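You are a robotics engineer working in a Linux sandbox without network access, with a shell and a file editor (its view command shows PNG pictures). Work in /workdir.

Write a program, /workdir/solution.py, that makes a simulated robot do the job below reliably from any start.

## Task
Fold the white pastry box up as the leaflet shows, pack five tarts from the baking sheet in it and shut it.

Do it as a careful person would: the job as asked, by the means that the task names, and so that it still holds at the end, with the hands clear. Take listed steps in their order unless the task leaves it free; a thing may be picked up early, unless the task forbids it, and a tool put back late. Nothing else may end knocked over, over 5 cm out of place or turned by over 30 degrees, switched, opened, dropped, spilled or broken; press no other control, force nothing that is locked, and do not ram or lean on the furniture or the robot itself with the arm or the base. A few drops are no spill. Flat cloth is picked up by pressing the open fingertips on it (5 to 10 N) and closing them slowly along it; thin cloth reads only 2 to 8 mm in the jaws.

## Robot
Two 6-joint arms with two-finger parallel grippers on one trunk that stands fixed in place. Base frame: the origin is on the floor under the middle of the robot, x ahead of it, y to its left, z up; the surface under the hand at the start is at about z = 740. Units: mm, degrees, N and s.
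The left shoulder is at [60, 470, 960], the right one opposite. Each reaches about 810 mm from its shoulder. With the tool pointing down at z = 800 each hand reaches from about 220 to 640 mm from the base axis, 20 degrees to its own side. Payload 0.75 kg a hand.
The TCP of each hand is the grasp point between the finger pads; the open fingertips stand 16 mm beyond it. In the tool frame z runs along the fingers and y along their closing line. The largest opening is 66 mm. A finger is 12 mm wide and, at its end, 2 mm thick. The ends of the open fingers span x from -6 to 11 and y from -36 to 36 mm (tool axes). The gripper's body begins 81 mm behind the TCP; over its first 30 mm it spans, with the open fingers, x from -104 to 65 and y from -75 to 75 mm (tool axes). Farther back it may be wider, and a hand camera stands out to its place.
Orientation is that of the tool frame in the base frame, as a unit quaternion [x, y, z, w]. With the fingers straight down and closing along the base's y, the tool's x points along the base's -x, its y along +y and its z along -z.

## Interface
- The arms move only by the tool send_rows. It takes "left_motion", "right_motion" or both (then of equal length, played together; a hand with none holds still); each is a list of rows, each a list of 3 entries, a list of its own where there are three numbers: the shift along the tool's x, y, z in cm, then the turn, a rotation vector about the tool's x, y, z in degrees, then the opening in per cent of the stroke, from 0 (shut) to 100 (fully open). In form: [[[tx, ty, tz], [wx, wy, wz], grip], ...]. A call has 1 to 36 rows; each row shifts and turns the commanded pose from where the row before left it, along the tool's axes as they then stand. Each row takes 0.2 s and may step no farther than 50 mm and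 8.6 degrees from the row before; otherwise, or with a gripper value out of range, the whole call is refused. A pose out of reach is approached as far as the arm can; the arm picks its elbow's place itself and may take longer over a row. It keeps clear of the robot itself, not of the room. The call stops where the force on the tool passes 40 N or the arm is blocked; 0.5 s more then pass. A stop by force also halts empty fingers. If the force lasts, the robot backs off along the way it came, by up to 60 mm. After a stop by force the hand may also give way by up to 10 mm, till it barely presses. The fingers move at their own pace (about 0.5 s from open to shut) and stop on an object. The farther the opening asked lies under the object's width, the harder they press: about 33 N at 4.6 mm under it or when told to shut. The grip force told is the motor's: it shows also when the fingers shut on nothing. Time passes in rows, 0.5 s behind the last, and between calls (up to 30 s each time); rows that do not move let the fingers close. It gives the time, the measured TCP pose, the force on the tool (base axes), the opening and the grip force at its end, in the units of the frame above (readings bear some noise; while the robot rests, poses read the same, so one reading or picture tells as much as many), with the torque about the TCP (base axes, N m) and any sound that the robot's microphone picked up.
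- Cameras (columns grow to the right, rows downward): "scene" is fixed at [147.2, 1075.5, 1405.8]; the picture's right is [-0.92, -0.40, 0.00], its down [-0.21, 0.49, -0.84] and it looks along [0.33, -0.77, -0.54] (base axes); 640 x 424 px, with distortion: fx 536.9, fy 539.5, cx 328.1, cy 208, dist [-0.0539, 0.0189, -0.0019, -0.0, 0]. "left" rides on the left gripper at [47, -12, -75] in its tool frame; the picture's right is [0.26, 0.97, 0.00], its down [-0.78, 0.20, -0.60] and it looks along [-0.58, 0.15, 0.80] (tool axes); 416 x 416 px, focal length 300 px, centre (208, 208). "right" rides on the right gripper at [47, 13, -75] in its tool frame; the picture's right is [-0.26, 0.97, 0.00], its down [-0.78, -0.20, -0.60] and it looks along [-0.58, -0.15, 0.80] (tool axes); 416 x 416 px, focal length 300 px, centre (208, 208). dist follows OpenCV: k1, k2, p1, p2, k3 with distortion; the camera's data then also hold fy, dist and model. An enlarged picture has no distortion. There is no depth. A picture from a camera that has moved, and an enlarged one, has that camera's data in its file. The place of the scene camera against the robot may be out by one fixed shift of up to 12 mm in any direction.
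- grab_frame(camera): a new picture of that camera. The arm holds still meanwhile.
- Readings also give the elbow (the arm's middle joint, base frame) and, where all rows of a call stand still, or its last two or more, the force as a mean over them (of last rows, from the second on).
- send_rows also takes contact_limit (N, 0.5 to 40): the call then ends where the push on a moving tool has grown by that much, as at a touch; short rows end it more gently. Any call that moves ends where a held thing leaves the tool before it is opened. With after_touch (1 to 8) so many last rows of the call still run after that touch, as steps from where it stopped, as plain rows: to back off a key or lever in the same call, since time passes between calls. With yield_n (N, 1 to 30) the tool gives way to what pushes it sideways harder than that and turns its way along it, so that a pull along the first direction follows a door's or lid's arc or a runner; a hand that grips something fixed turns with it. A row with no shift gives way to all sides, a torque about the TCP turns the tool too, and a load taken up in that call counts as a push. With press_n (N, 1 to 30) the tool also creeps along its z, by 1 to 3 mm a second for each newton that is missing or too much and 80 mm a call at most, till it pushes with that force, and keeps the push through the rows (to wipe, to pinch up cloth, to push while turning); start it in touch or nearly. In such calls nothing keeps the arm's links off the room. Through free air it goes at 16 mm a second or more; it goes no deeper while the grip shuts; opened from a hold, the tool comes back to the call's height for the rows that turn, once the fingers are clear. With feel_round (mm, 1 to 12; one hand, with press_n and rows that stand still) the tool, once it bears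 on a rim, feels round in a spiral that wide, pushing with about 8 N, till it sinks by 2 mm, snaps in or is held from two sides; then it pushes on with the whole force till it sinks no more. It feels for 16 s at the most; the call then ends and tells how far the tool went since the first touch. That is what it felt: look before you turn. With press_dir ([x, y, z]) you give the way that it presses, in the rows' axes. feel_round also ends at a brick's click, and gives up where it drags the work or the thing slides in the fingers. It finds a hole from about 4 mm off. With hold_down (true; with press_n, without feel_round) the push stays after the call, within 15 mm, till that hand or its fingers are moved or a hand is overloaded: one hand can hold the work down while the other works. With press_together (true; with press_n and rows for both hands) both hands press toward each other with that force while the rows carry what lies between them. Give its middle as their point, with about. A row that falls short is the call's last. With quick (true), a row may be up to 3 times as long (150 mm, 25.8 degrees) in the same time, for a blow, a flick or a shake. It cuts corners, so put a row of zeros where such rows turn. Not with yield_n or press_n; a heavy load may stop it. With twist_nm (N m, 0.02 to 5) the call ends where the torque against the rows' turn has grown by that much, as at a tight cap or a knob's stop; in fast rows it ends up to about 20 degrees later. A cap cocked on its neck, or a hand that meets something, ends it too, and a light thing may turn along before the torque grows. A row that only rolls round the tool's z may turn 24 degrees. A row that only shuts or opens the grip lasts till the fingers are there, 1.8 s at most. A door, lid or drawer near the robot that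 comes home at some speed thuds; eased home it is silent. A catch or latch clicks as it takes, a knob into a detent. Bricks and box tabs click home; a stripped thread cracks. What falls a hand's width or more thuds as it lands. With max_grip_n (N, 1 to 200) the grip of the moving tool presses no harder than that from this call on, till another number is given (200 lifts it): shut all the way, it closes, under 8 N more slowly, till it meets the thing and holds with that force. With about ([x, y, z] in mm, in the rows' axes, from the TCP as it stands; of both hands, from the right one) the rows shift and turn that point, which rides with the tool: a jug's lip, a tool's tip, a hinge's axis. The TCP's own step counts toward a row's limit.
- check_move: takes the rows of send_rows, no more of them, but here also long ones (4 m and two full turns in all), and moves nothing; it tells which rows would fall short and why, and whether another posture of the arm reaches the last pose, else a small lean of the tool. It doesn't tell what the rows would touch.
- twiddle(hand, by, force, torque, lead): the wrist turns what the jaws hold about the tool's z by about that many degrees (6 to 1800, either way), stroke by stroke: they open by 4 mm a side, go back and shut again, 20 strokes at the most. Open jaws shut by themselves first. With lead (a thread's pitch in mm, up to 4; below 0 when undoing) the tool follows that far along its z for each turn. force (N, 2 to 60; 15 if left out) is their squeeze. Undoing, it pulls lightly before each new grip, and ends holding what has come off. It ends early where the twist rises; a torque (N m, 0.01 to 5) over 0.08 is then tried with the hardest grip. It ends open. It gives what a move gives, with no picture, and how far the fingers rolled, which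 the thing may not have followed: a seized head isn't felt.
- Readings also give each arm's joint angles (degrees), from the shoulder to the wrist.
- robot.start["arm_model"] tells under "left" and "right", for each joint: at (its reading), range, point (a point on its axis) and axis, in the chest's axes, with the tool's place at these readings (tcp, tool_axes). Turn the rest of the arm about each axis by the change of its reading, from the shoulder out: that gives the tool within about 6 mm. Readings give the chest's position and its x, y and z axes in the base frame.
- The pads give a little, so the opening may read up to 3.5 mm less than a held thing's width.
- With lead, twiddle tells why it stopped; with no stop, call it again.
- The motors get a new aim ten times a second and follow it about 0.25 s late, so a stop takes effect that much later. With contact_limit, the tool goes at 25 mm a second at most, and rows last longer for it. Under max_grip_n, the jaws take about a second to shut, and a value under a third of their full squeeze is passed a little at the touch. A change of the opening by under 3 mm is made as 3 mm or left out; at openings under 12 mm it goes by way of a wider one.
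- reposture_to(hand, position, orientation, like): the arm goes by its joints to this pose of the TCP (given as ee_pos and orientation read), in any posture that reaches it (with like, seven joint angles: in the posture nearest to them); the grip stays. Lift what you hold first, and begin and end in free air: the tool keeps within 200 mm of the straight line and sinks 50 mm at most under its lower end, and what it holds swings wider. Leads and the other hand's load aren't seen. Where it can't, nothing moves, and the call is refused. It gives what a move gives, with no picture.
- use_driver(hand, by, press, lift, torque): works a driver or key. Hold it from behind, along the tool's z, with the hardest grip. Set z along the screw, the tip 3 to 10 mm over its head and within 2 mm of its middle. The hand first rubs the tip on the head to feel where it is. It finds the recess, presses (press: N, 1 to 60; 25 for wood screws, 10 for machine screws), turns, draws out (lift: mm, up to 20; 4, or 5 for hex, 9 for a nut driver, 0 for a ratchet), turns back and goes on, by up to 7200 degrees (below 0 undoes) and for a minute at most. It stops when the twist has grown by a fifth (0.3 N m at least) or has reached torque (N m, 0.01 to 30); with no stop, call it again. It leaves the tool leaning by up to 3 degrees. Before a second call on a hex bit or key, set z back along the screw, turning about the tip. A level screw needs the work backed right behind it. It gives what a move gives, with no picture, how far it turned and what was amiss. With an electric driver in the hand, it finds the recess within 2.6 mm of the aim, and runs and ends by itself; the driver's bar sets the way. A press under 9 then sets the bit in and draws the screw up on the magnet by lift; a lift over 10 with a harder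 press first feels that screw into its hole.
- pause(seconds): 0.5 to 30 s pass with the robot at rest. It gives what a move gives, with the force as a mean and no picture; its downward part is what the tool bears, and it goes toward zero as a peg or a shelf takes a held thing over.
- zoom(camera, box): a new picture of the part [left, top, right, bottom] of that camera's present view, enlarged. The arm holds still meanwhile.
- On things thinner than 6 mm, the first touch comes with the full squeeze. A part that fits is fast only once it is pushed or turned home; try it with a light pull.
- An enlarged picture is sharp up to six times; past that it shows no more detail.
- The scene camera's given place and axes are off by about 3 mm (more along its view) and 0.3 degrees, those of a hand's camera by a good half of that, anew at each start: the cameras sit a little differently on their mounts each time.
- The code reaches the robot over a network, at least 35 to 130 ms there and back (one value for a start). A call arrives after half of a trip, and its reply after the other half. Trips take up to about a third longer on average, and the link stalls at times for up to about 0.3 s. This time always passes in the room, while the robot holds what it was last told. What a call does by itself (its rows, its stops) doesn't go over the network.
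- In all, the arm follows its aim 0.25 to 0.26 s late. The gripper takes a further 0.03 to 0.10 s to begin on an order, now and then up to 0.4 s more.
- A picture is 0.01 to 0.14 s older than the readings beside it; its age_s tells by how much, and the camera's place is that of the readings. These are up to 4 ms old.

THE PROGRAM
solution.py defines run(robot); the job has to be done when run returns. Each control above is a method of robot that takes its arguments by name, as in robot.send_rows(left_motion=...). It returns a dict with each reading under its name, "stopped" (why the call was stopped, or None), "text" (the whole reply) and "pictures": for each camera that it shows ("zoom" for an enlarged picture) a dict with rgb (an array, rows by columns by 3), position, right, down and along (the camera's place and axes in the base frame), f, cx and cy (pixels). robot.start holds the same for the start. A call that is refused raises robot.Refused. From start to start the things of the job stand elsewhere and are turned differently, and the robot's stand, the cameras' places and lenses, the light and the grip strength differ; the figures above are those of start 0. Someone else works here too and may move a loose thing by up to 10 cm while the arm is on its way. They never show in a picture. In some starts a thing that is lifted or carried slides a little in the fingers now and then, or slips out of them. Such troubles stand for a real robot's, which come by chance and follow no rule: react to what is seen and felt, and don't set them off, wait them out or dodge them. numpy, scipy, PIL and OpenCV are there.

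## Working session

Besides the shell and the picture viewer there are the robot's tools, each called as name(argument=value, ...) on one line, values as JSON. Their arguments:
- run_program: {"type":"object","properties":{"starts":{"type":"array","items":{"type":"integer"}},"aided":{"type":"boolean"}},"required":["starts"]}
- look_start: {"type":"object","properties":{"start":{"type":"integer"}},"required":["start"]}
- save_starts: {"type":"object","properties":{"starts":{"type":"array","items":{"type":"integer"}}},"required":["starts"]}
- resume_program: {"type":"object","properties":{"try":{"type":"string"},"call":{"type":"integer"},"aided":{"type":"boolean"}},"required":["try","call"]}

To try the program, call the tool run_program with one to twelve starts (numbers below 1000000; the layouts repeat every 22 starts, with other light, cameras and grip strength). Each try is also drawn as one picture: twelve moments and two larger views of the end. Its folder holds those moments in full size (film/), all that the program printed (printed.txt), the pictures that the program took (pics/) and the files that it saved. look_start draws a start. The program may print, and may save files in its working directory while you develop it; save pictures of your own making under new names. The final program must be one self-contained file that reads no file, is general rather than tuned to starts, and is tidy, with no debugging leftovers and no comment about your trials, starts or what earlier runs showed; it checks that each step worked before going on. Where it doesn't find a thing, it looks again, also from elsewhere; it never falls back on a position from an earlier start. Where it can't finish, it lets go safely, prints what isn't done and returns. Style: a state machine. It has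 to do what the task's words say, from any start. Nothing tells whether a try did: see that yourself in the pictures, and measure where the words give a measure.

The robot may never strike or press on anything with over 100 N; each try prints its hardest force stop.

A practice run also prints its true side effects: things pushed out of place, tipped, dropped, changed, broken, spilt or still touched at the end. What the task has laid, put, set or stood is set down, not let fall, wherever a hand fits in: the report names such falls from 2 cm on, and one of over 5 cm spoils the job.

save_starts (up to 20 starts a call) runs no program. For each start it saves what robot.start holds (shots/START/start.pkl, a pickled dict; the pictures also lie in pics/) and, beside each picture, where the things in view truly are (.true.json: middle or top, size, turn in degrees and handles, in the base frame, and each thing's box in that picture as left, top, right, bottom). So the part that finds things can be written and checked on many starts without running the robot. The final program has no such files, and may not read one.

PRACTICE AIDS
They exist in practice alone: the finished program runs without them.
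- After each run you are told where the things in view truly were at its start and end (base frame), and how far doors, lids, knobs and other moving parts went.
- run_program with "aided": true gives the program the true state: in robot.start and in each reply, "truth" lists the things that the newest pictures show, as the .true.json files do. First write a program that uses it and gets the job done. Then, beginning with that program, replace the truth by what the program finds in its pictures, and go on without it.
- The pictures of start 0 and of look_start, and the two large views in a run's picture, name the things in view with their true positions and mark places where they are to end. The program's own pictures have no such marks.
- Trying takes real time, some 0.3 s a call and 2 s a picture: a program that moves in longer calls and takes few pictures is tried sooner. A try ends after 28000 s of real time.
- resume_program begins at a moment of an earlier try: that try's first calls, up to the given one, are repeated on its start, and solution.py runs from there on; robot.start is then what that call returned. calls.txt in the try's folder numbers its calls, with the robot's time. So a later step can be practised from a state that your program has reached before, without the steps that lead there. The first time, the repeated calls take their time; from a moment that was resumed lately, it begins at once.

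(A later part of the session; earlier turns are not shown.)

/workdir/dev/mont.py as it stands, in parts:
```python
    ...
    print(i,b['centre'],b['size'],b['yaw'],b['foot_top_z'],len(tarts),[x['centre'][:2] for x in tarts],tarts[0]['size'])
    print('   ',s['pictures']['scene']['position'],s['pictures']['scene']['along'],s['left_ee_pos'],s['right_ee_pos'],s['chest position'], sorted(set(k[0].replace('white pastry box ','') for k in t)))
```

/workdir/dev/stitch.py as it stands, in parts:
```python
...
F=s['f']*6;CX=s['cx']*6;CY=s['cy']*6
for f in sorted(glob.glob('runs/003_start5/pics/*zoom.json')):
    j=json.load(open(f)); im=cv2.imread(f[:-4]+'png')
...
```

```bash
cd /workdir
cat > solution.py <<'EOF'
import numpy as np
def run(robot):
    for y in range(155,290,60):
        for x in range(225,470,90):
            r=robot.zoom(camera='scene',box=[x,y,x+106,y+70])
EOF
cat > dev/top.py <<'EOF'
import json, numpy as np, cv2, glob, sys
d=sorted(glob.glob('runs/*_start1'))[-1]
S=4
u,v=np.meshgrid(np.arange(-200,320,1/S),np.arange(165,-165,-1/S))
a=np.radians(-3.0); c=np.array([402,285])
P=np.stack([c[0]+u*np.cos(a)-v*np.sin(a),c[1]+u*np.sin(a)+v*np.cos(a),0*u+743],-1)
W=np.zeros(u.shape+(3,),np.uint8)
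for f in sorted(glob.glob(d+'/pics/*zoom.json')):
    j=json.load(open(f)); im=cv2.imread(f[:-4]+'png')
    Q=P-np.array(j['position']); z=Q@j['along']
    x=(Q@j['right']/z*j['f']+j['cx']-.5).astype(np.float32); y=(Q@j['down']/z*j['f']+j['cy']-.5).astype(np.float32)
    m=(x>2)&(y>2)&(x<im.shape[1]-3)&(y<im.shape[0]-3)
    W[m]=cv2.remap(im,x,y,cv2.INTER_LINEAR)[m]
cv2.imwrite('dev/top_raw.png',W)
W=cv2.convertScaleAbs(W,alpha=1.5)
for k in range(-200,320,20):
    cv2.line(W,((k+200)*S,0),((k+200)*S,12),(0,255,255)); cv2.putText(W,str(k),((k+200)*S-12,26),0,.45,(0,255,255))
for k in range(-160,165,20):
    cv2.line(W,(0,(165-k)*S),(12,(165-k)*S),(0,255,255)); cv2.putText(W,str(k),(14,(165-k)*S+4),0,.45,(0,255,255))
cv2.imwrite('dev/top.png',W)
EOF
```

```text
(no output)
```

run_program(starts=[1], aided=true)

```text
start 1: the program ran to its end; ended at 0 s after 9 calls; force stops 0; side effects: none; picture: runs/005_start1/film.png
truly, at the start (base frame, mm): white pastry box middle [402.0, 285.0, 741.0], turned -93.0 degrees; tart middle [316.0, -176.0, 753.0], turned 3.0 degrees; white pastry box inside top [404.0, 285.0, 743.0], turned -93.0 degrees; tart middle [312.0, -96.0, 753.0], turned 83.0 degrees; tart middle [394.0, -132.0, 753.0], turned 43.0 degrees; tart middle [308.0, -16.0, 753.0], turned 163.0 degrees; tart middle [390.0, -52.0, 753.0], turned 123.0 degrees; baking sheet middle [352.0, -94.0, 744.0], turned 3.0 degrees; white pastry box right front ear middle [297.0, 169.0, 741.0], turned to -0.0 degrees (shut 90.0, open 0.0); white pastry box right side middle [396.0, 164.0, 741.0], turned to 0.0 degrees (shut 90.0, open 0.0); white pastry box front wall middle [306.0, 290.0, 741.0], turned to -0.0 degrees (shut 90.0, open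 0.0); white pastry box wall top middle [280.0, 291.0, 741.0], turned to -0.0 degrees (shut 90.0, open 0.0); white pastry box inner wall middle [254.0, 293.0, 741.0], turned to 0.0 degrees (shut 90.0, open 0.0); white pastry box right back ear middle [492.0, 159.0, 741.0], turned to 0.0 degrees (shut 90.0, open 0.0); white pastry box back wall middle [499.0, 281.0, 741.0], turned to -0.0 degrees (shut 90.0, open 0.0); white pastry box left front ear middle [309.0, 412.0, 741.0], turned to -0.0 degrees (shut 90.0, open 0.0)
truly, at the end (base frame, mm): white pastry box middle [402.0, 285.0, 741.0], turned -93.0 degrees; tart middle [316.0, -176.0, 753.0], turned 3.0 degrees; white pastry box inside top [404.0, 285.0, 743.0], turned -93.0 degrees; tart middle [312.0, -96.0, 753.0], turned 83.0 degrees; tart middle [394.0, -132.0, 753.0], turned 43.0 degrees; tart middle [308.0, -16.0, 753.0], turned 163.0 degrees; tart middle [390.0, -52.0, 753.0], turned 123.0 degrees; baking sheet middle [352.0, -94.0, 744.0], turned 3.0 degrees; white pastry box right front ear middle [297.0, 169.0, 741.0], turned to -0.0 degrees (shut 90.0, open 0.0); white pastry box right side middle [396.0, 164.0, 741.0], turned to 0.0 degrees (shut 90.0, open 0.0); white pastry box front wall middle [306.0, 290.0, 741.0], turned to -0.0 degrees (shut 90.0, open 0.0); white pastry box wall top middle [280.0, 291.0, 741.0], turned to -0.0 degrees (shut 90.0, open 0.0); white pastry box inner wall middle [254.0, 293.0, 741.0], turned to 0.0 degrees (shut 90.0, open 0.0); white pastry box right back ear middle [492.0, 159.0, 741.0], turned to 0.0 degrees (shut 90.0, open 0.0); white pastry box back wall middle [499.0, 281.0, 741.0], turned to -0.0 degrees (shut 90.0, open 0.0); white pastry box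 left front ear middle [309.0, 412.0, 741.0], turned to -0.0 degrees (shut 90.0, open 0.0)
truly, parts that move: white pastry box right front ear turns from 90 (shut) to 0 (open) degrees: -0 at the start, -0 to -0 on the way, -0 at the end; white pastry box right side turns from 90 (shut) to 0 (open) degrees: 0 at the start, 0 to 0 on the way, 0 at the end; white pastry box front wall turns from 90 (shut) to 0 (open) degrees: -0 at the start, -0 to -0 on the way, -0 at the end; white pastry box wall top turns from 90 (shut) to 0 (open) degrees: -0 at the start, -0 to -0 on the way, -0 at the end; white pastry box inner wall turns from 90 (shut) to 0 (open) degrees: 0 at the start, 0 to 0 on the way, 0 at the end; white pastry box right back ear turns from 90 (shut) to 0 (open) degrees: 0 at the start, 0 to 0 on the way, 0 at the end; white pastry box back wall turns from 90 (shut) to 0 (open) degrees: -0 at the start, -0 to -0 on the way, -0 at the end; white pastry box left front ear turns from 90 (shut) to 0 (open) degrees: -0 at the start, -0 to -0 on the way, -0 at the end
```

```bash
cd /workdir; python3 dev/top.py
```

```text
(no output)
```

View /workdir/dev/top.png

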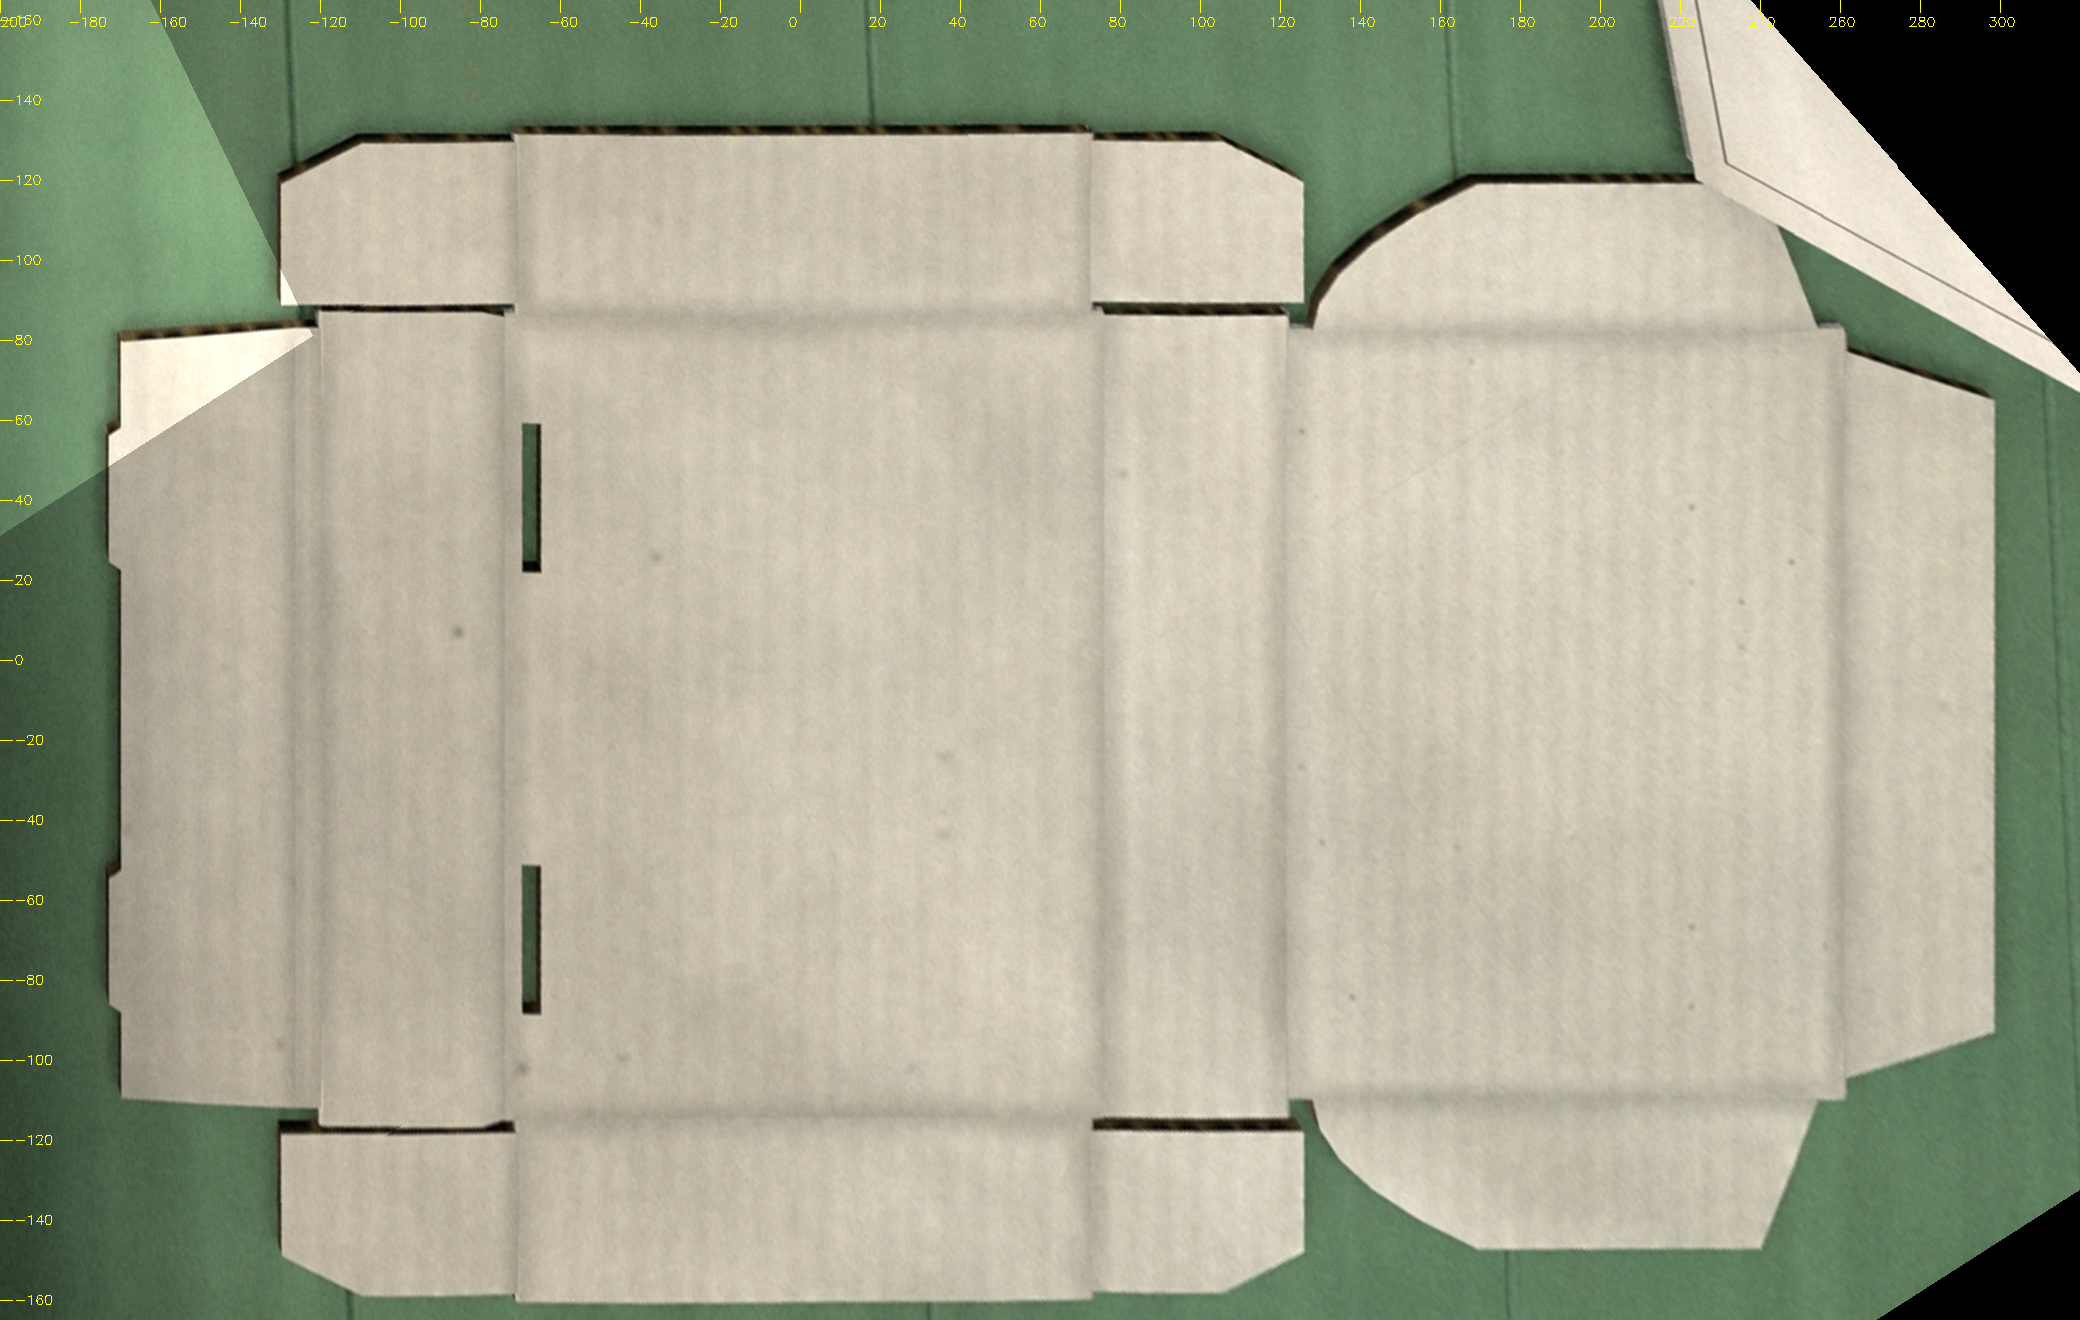

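```bash
cd /workdir; python3 -c "
import cv2,numpy as np
d='runs/004_start1/pics/'
a=[cv2.imread(d+n) for n in ['027_left.png','029_left.png']]
cv2.imwrite('dev/v.png',cv2.convertScaleAbs(cv2.resize(np.hstack(a),None,fx=1.5,fy=1.5),alpha=1.4))"
```

```text
(no output)
```

View /workdir/dev/v.png

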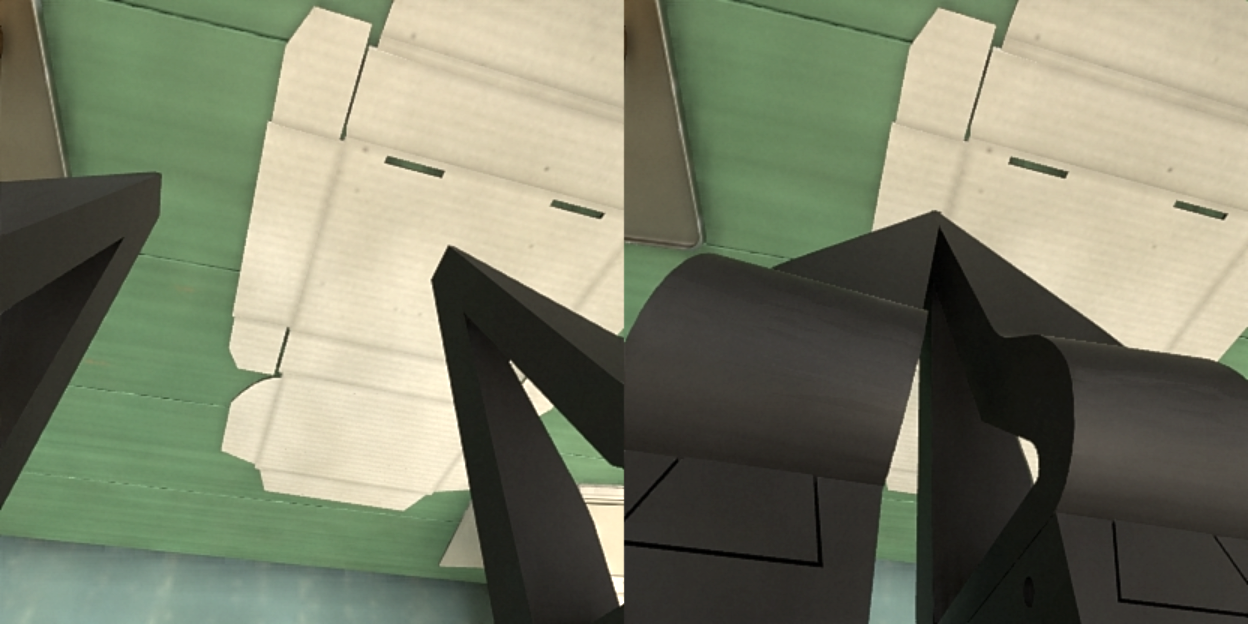

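```bash
cd /workdir
cat > dev/k0.py <<'EOF'
import numpy as np, pickle, time, cv2
from scipy.spatial.transform import Rotation as Ro
np.set_printoptions(precision=1,suppress=True,linewidth=200)
def log(*a):
    with open('log.txt','a') as f: print(*a,file=f)
def rot(v): return Ro.from_rotvec(v).as_matrix()
def rotvec(R): return Ro.from_matrix(R).as_rotvec()
def pose(p,R=np.eye(3)):
    T=np.eye(4); T[:3,:3]=R; T[:3,3]=p; return T
def inv(T): return pose(-T[:3,:3].T@T[:3,3],T[:3,:3].T)
def rz(d): return rot([0,0,np.radians(d)])
def ry(d): return rot([0,np.radians(d),0])
def rx(d): return rot([np.radians(d),0,0])
DOWN=np.diag([-1.,1,-1])
def tool(yaw=0,lean=0,az=0):
    """fingers down, turned by yaw about vertical, then leaning so that they point toward azimuth az"""
    return rz(az)@ry(-lean)@rz(yaw-az)@DOWN
J6=[0,1,3,4,5,6]
class Kin:
    def __init__(s,m,chest):
        s.q0=np.radians(m['at'])[J6]; s.lim=np.radians(m['range'])[J6]
        s.pt=np.array(m['point'])[J6]+chest; a=np.array(m['axis'])[J6]; s.ax=a/np.linalg.norm(a,axis=1)[:,None]
        s.T0=pose(np.array(m['tcp'])+chest,Ro.from_matrix(np.array(m['tool_axes']).T).as_matrix())
    def fk(s,q,jac=False):
        T=np.eye(4); A=[];P=[]
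        Rs=rot(s.ax*(q-s.q0)[:,None])
        for i in range(6):
            A.append(T[:3,:3]@s.ax[i]); P.append(T[:3,:3]@s.pt[i]+T[:3,3])
            T=T@pose(s.pt[i]-Rs[i]@s.pt[i],Rs[i])
        T=T@s.T0
        if not jac: return T
        A=np.array(A);P=np.array(P)
        return T,np.vstack([np.cross(A,T[:3,3]-P).T,A.T])
    def ik(s,T,q):
        q=q.copy(); w=np.array([1,1,1,200,200,200.])
        for _ in range(40):
            C,J=s.fk(q,True); e=np.r_[T[:3,3]-C[:3,3],rotvec(T[:3,:3]@C[:3,:3].T)]*w
            if np.linalg.norm(e)<.02: break
            J=J*w[:,None]; d=np.linalg.solve(J.T@J+25*np.eye(6),J.T@e)
            q=np.clip(q+d*min(1,.4/np.abs(d).max()),s.lim[:,0],s.lim[:,1])
        return q,np.linalg.norm(e)
def rpose(r,h): return pose(r[h+'_ee_pos'],Ro.from_quat(r[h+'_orientation']).as_matrix())
def rq(r,h): return np.radians(r[h+'_joint angles'])[J6]
def between(A,B,mm=40,deg=7):
    v=rotvec(A[:3,:3].T@B[:3,:3]); d=B[:3,3]-A[:3,3]
    n=max(1,int(np.ceil(max(np.linalg.norm(d)/mm,np.degrees(np.linalg.norm(v))/deg))))
    return [pose(A[:3,3]+d*k/n,A[:3,:3]@rot(v*k/n)) for k in range(1,n+1)]
class Rig:
    def __init__(s,robot):
        s.robot=robot; s.r=robot.start
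        s.cmd={h:rpose(s.r,h) for h in('left','right')}; s.grip={'left':100,'right':100}
        s.kin={h:Kin(s.r['arm_model'][h],np.array(s.r['chest position'])) for h in s.cmd}
        s.rec=[]
    def play(s,h,path,grip=None,**kw):
        if grip is not None: s.grip[h]=grip
        for k in range(0,len(path),36):
            rows=[]
            for T in path[k:k+36]:
                D=inv(s.cmd[h])@T; s.cmd[h]=T
                rows.append([(D[:3,3]/10).tolist(),np.degrees(rotvec(D[:3,:3])).tolist(),s.grip[h]])
            s.r=s.robot.send_rows(**{h+'_motion':rows},**kw)
            if s.r['stopped']: log('STOP',s.r['stopped'])
        return s.r
    def go(s,h,T,grip=None,mm=40,deg=7,still=2,**kw):
        return s.play(h,between(s.cmd[h],T,mm,deg)+[T]*still,grip,**kw)
    def note(s,h,**kw):
        s.rec.append(dict(h=h,cmd=s.cmd[h],r={k:v for k,v in s.r.items() if k not in('pictures','text')},**kw))
    def save(s): pickle.dump((s.robot.start['arm_model'],s.rec),open('rec.pkl','wb'))
def project(pic,P):
    Q=np.asarray(P,float)-pic['position']; z=Q@pic['along']
    return np.stack([Q@pic['right']/z*pic['f']+pic['cx'],Q@pic['down']/z*pic.get('fy',pic['f'])+pic['cy']],-1)
EOF
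cat > dev/e1.py <<'EOF'
def run(robot):
    g=Rig(robot); sc=robot.start['pictures']['scene']
    g.go('left',pose([330,450,1000],tool(0)))
    p=np.array([420,-20,950.]); d=p-sc['position']; d/=np.linalg.norm(d)
    side=np.cross(d,[0,0,1]); side/=np.linalg.norm(side); z=np.cross(d,side)
    c=project(sc,p-z*45)
    for grip,(x,y) in [(100,(np.cross(-d,z),-d)),(100,(-d,np.cross(z,-d))),(0,(-d,np.cross(z,-d)))]:
        g.go('right',pose(p,np.array([x,y,z]).T),grip,still=4)
        for w in (100,53):
            c=project(sc,p-z*(70 if w>60 else 30))
            pic=robot.zoom(camera='scene',box=[int(c[0]-w),int(c[1]-w*.66),int(c[0]+w),int(c[1]+w*.66)])['pictures']['zoom']
            g.note('right',side=pic)
    g.go('right',pose([330,-250,1000],tool(0)),100)
    rng=np.random.default_rng(0)
    for k in range(30):
        R=tool(rng.uniform(-110,20),rng.uniform(0,25),rng.uniform(-180,90))
        look=R@np.array([-.45,.12,.88]); h=rng.uniform(170,300)
        cam=np.array([402,285,743])+np.r_[rng.uniform(-30,30,2),0]+look*h/look[2]
        T=pose(cam-R@np.array([47,-12,-75]),R)
        q,e=g.kin['left'].ik(T,rq(g.r,'left'))
        if e>1 or T[0,3]<270 or T[2,3]<820 or (T[0,3]>450 and T[1,3]>300): continue
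        g.go('left',T)
        g.note('left',pic=robot.grab_frame(camera='left')['pictures']['left'])
    g.save()
EOF
cat dev/k0.py dev/e1.py > solution.py
```

```text
(no output)
```

run_program(starts=[1])

```text
start 1: the program crashed; ended at 5 s after 3 calls; force stops 0; side effects: none; picture: runs/006_start1/film.png
truly, at the start (base frame, mm): white pastry box middle [402.0, 285.0, 741.0], turned -93.0 degrees; tart middle [316.0, -176.0, 753.0], turned 3.0 degrees; white pastry box inside top [404.0, 285.0, 743.0], turned -93.0 degrees; tart middle [312.0, -96.0, 753.0], turned 83.0 degrees; tart middle [394.0, -132.0, 753.0], turned 43.0 degrees; tart middle [308.0, -16.0, 753.0], turned 163.0 degrees; tart middle [390.0, -52.0, 753.0], turned 123.0 degrees; baking sheet middle [352.0, -94.0, 744.0], turned 3.0 degrees; white pastry box right front ear middle [297.0, 169.0, 741.0], turned to -0.0 degrees (shut 90.0, open 0.0); white pastry box right side middle [396.0, 164.0, 741.0], turned to 0.0 degrees (shut 90.0, open 0.0); white pastry box front wall middle [306.0, 290.0, 741.0], turned to -0.0 degrees (shut 90.0, open 0.0); white pastry box wall top middle [280.0, 291.0, 741.0], turned to -0.0 degrees (shut 90.0, open 0.0); white pastry box inner wall middle [254.0, 293.0, 741.0], turned to 0.0 degrees (shut 90.0, open 0.0); white pastry box right back ear middle [492.0, 159.0, 741.0], turned to 0.0 degrees (shut 90.0, open 0.0); white pastry box back wall middle [499.0, 281.0, 741.0], turned to -0.0 degrees (shut 90.0, open 0.0); white pastry box left front ear middle [309.0, 412.0, 741.0], turned to -0.0 degrees (shut 90.0, open 0.0)
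truly, at the end (base frame, mm): white pastry box middle [402.0, 285.0, 741.0], turned -93.0 degrees; tart middle [316.0, -176.0, 753.0], turned 3.0 degrees; white pastry box inside top [404.0, 285.0, 743.0], turned -93.0 degrees; tart middle [312.0, -96.0, 753.0], turned 83.0 degrees; tart middle [394.0, -132.0, 753.0], turned 43.0 degrees; tart middle [308.0, -16.0, 753.0], turned 163.0 degrees; tart middle [390.0, -52.0, 753.0], turned 123.0 degrees; baking sheet middle [352.0, -94.0, 744.0], turned 3.0 degrees; white pastry box left front ear middle [309.0, 412.0, 741.0], turned to -0.0 degrees (shut 90.0, open 0.0); white pastry box left side middle [408.0, 407.0, 741.0], turned to 0.0 degrees (shut 90.0, open 0.0); white pastry box right side middle [396.0, 164.0, 741.0], turned to 0.0 degrees (shut 90.0, open 0.0); white pastry box right back ear middle [492.0, 159.0, 741.0], turned to 0.0 degrees (shut 90.0, open 0.0); white pastry box front wall middle [306.0, 290.0, 741.0], turned to -0.0 degrees (shut 90.0, open 0.0); white pastry box wall top middle [280.0, 291.0, 741.0], turned to -0.0 degrees (shut 90.0, open 0.0); white pastry box right front ear middle [297.0, 169.0, 741.0], turned to -0.0 degrees (shut 90.0, open 0.0); white pastry box inner wall middle [254.0, 293.0, 741.0], turned to 0.0 degrees (shut 90.0, open 0.0)
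truly, parts that move: white pastry box right front ear turns from 90 (shut) to 0 (open) degrees: -0 at the start, -0 to -0 on the way, -0 at the end; white pastry box right side turns from 90 (shut) to 0 (open) degrees: 0 at the start, 0 to 0 on the way, 0 at the end; white pastry box front wall turns from 90 (shut) to 0 (open) degrees: -0 at the start, -0 to -0 on the way, -0 at the end; white pastry box wall top turns from 90 (shut) to 0 (open) degrees: -0 at the start, -0 to -0 on the way, -0 at the end; white pastry box inner wall turns from 90 (shut) to 0 (open) degrees: 0 at the start, 0 to 0 on the way, 0 at the end; white pastry box right back ear turns from 90 (shut) to 0 (open) degrees: 0 at the start, 0 to 0 on the way, 0 at the end; white pastry box back wall turns from 90 (shut) to 0 (open) degrees: -0 at the start, -0 to -0 on the way, -0 at the end; white pastry box left front ear turns from 90 (shut) to 0 (open) degrees: -0 at the start, -0 to -0 on the way, -0 at the end
Traceback (most recent call last):
  File "solution.py", line 82, in run
    pic=robot.zoom(camera='scene',box=[int(c[0]-w),int(c[1]-w*.66),int(c[0]+w),int(c[1]+w*.66)])['pictures']['zoom']
        ~~~~~~~~~~^^^^^^^^^^^^^^^^^^^^^^^^^^^^^^^^^^^^^^^^^^^^^^^^^^^^^^^^^^^^^^^^^^^^^^^^^^^^^^
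Refused: -22 is not a number from 0 to 424
```

```bash
cd /workdir; d=$(ls -d runs/* | tail -1); cat $d/log.txt; ls $d/pics | wc -l
```

```text
6cat: runs/006_start1/log.txt: No such file or directory
```

```bash
cd /workdir; sed -i 's/p=np.array(\[420,-20,950.\])/p=np.array([450,30,860.])/; s/c=project(sc,p-z\*(70 if w>60 else 30))/c=project(sc,p-z*(70 if w>60 else 30)); c[1]=max(c[1],w*.67)/; s/for w in (100,53)/for w in (75,53)/' dev/e1.py; cat dev/k0.py dev/e1.py > solution.py
```

```text
(no output)
```

run_program(starts=[1], aided=true)

```text
start 1: the program ran to its end; ended at 83 s after 61 calls; force stops 0; side effects: none; picture: runs/007_start1/film.png
truly, at the start (base frame, mm): white pastry box middle [402.0, 285.0, 741.0], turned -93.0 degrees; tart middle [316.0, -176.0, 753.0], turned 3.0 degrees; white pastry box inside top [404.0, 285.0, 743.0], turned -93.0 degrees; tart middle [312.0, -96.0, 753.0], turned 83.0 degrees; tart middle [394.0, -132.0, 753.0], turned 43.0 degrees; tart middle [308.0, -16.0, 753.0], turned 163.0 degrees; tart middle [390.0, -52.0, 753.0], turned 123.0 degrees; baking sheet middle [352.0, -94.0, 744.0], turned 3.0 degrees; white pastry box right front ear middle [297.0, 169.0, 741.0], turned to -0.0 degrees (shut 90.0, open 0.0); white pastry box right side middle [396.0, 164.0, 741.0], turned to 0.0 degrees (shut 90.0, open 0.0); white pastry box front wall middle [306.0, 290.0, 741.0], turned to -0.0 degrees (shut 90.0, open 0.0); white pastry box wall top middle [280.0, 291.0, 741.0], turned to -0.0 degrees (shut 90.0, open 0.0); white pastry box inner wall middle [254.0, 293.0, 741.0], turned to 0.0 degrees (shut 90.0, open 0.0); white pastry box right back ear middle [492.0, 159.0,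 741.0], turned to 0.0 degrees (shut 90.0, open 0.0); white pastry box back wall middle [499.0, 281.0, 741.0], turned to -0.0 degrees (shut 90.0, open 0.0); white pastry box left front ear middle [309.0, 412.0, 741.0], turned to -0.0 degrees (shut 90.0, open 0.0)
truly, at the end (base frame, mm): white pastry box middle [402.0, 285.0, 741.0], turned -93.0 degrees; tart middle [316.0, -176.0, 753.0], turned 3.0 degrees; white pastry box inside top [404.0, 285.0, 743.0], turned -93.0 degrees; tart middle [312.0, -96.0, 753.0], turned 83.0 degrees; tart middle [394.0, -132.0, 753.0], turned 43.0 degrees; tart middle [308.0, -16.0, 753.0], turned 163.0 degrees; tart middle [390.0, -52.0, 753.0], turned 123.0 degrees; white pastry box wall top middle [280.0, 291.0, 741.0], turned to -0.0 degrees (shut 90.0, open 0.0); white pastry box front wall middle [306.0, 290.0, 741.0], turned to -0.0 degrees (shut 90.0, open 0.0); white pastry box inner wall middle [254.0, 293.0, 741.0], turned to 0.0 degrees (shut 90.0, open 0.0); white pastry box right front ear middle [297.0, 169.0, 741.0], turned to -0.0 degrees (shut 90.0, open 0.0); white pastry box left front ear middle [309.0, 412.0, 741.0], turned to -0.0 degrees (shut 90.0, open 0.0); white pastry box right side middle [396.0, 164.0, 741.0], turned to 0.0 degrees (shut 90.0, open 0.0); white pastry box left side middle [408.0, 407.0, 741.0], turned to 0.0 degrees (shut 90.0, open 0.0); baking sheet middle [352.0, -94.0, 744.0], turned 3.0 degrees; white pastry box back wall middle [499.0, 281.0, 741.0], turned to -0.0 degrees (shut 90.0, open 0.0)
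truly, parts that move: white pastry box right front ear turns from 90 (shut) to 0 (open) degrees: -0 at the start, -0 to -0 on the way, -0 at the end; white pastry box right side turns from 90 (shut) to 0 (open) degrees: 0 at the start, 0 to 0 on the way, 0 at the end; white pastry box front wall turns from 90 (shut) to 0 (open) degrees: -0 at the start, -0 to -0 on the way, -0 at the end; white pastry box wall top turns from 90 (shut) to 0 (open) degrees: -0 at the start, -0 to -0 on the way, -0 at the end; white pastry box inner wall turns from 90 (shut) to 0 (open) degrees: 0 at the start, 0 to 0 on the way, 0 at the end; white pastry box right back ear turns from 90 (shut) to 0 (open) degrees: 0 at the start, 0 to 0 on the way, 0 at the end; white pastry box back wall turns from 90 (shut) to 0 (open) degrees: -0 at the start, -0 to -0 on the way, -0 at the end; white pastry box left front ear turns from 90 (shut) to 0 (open) degrees: -0 at the start, -0 to -0 on the way, -0 at the end
```

```bash
cd /workdir; d=$(ls -d runs/* | tail -1); cat $d/log.txt; ls $d/pics | wc -l; cat > dev/a1.py <<'EOF'
import sys; sys.path.insert(0,'dev')
from k0 import *
import glob
m,rec=pickle.load(open(sorted(glob.glob('runs/*/rec.pkl'))[-1],'rb'))
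out=[]
for k,r in enumerate([r for r in rec if 'side' in r]):
    if k%2: continue
    T=rpose(r['r'],'right'); S=3
    a,b=np.meshgrid(np.arange(-115,115,1/S),np.arange(-200,40,1/S))
    ax=0 if k==0 else 1
    P=T[:3,3]+a[...,None]*T[:3,ax]+b[...,None]*T[:3,2]
    xy=project(r['side'],P).astype(np.float32)
    im=cv2.remap(r['side']['rgb'],xy[...,0],xy[...,1],cv2.INTER_LINEAR)
    im=(255*(im/255)**.5).astype(np.uint8)
    for t in range(-100,101,20): cv2.line(im,((t+115)*S,0),((t+115)*S,720),(255,255,0)); cv2.putText(im,str(t),((t+115)*S,715),0,.4,(255,0,0))
    for t in range(-200,41,20): cv2.line(im,(0,(t+200)*S),(690,(t+200)*S),(255,255,0)); cv2.putText(im,str(t),(0,(t+200)*S),0,.4,(255,0,0))
    out.append(im)
cv2.imwrite('dev/v.png',np.hstack(out)[...,::-1])
EOF
python3 dev/a1.py
```

```text
68cat: runs/007_start1/log.txt: No such file or directory
```

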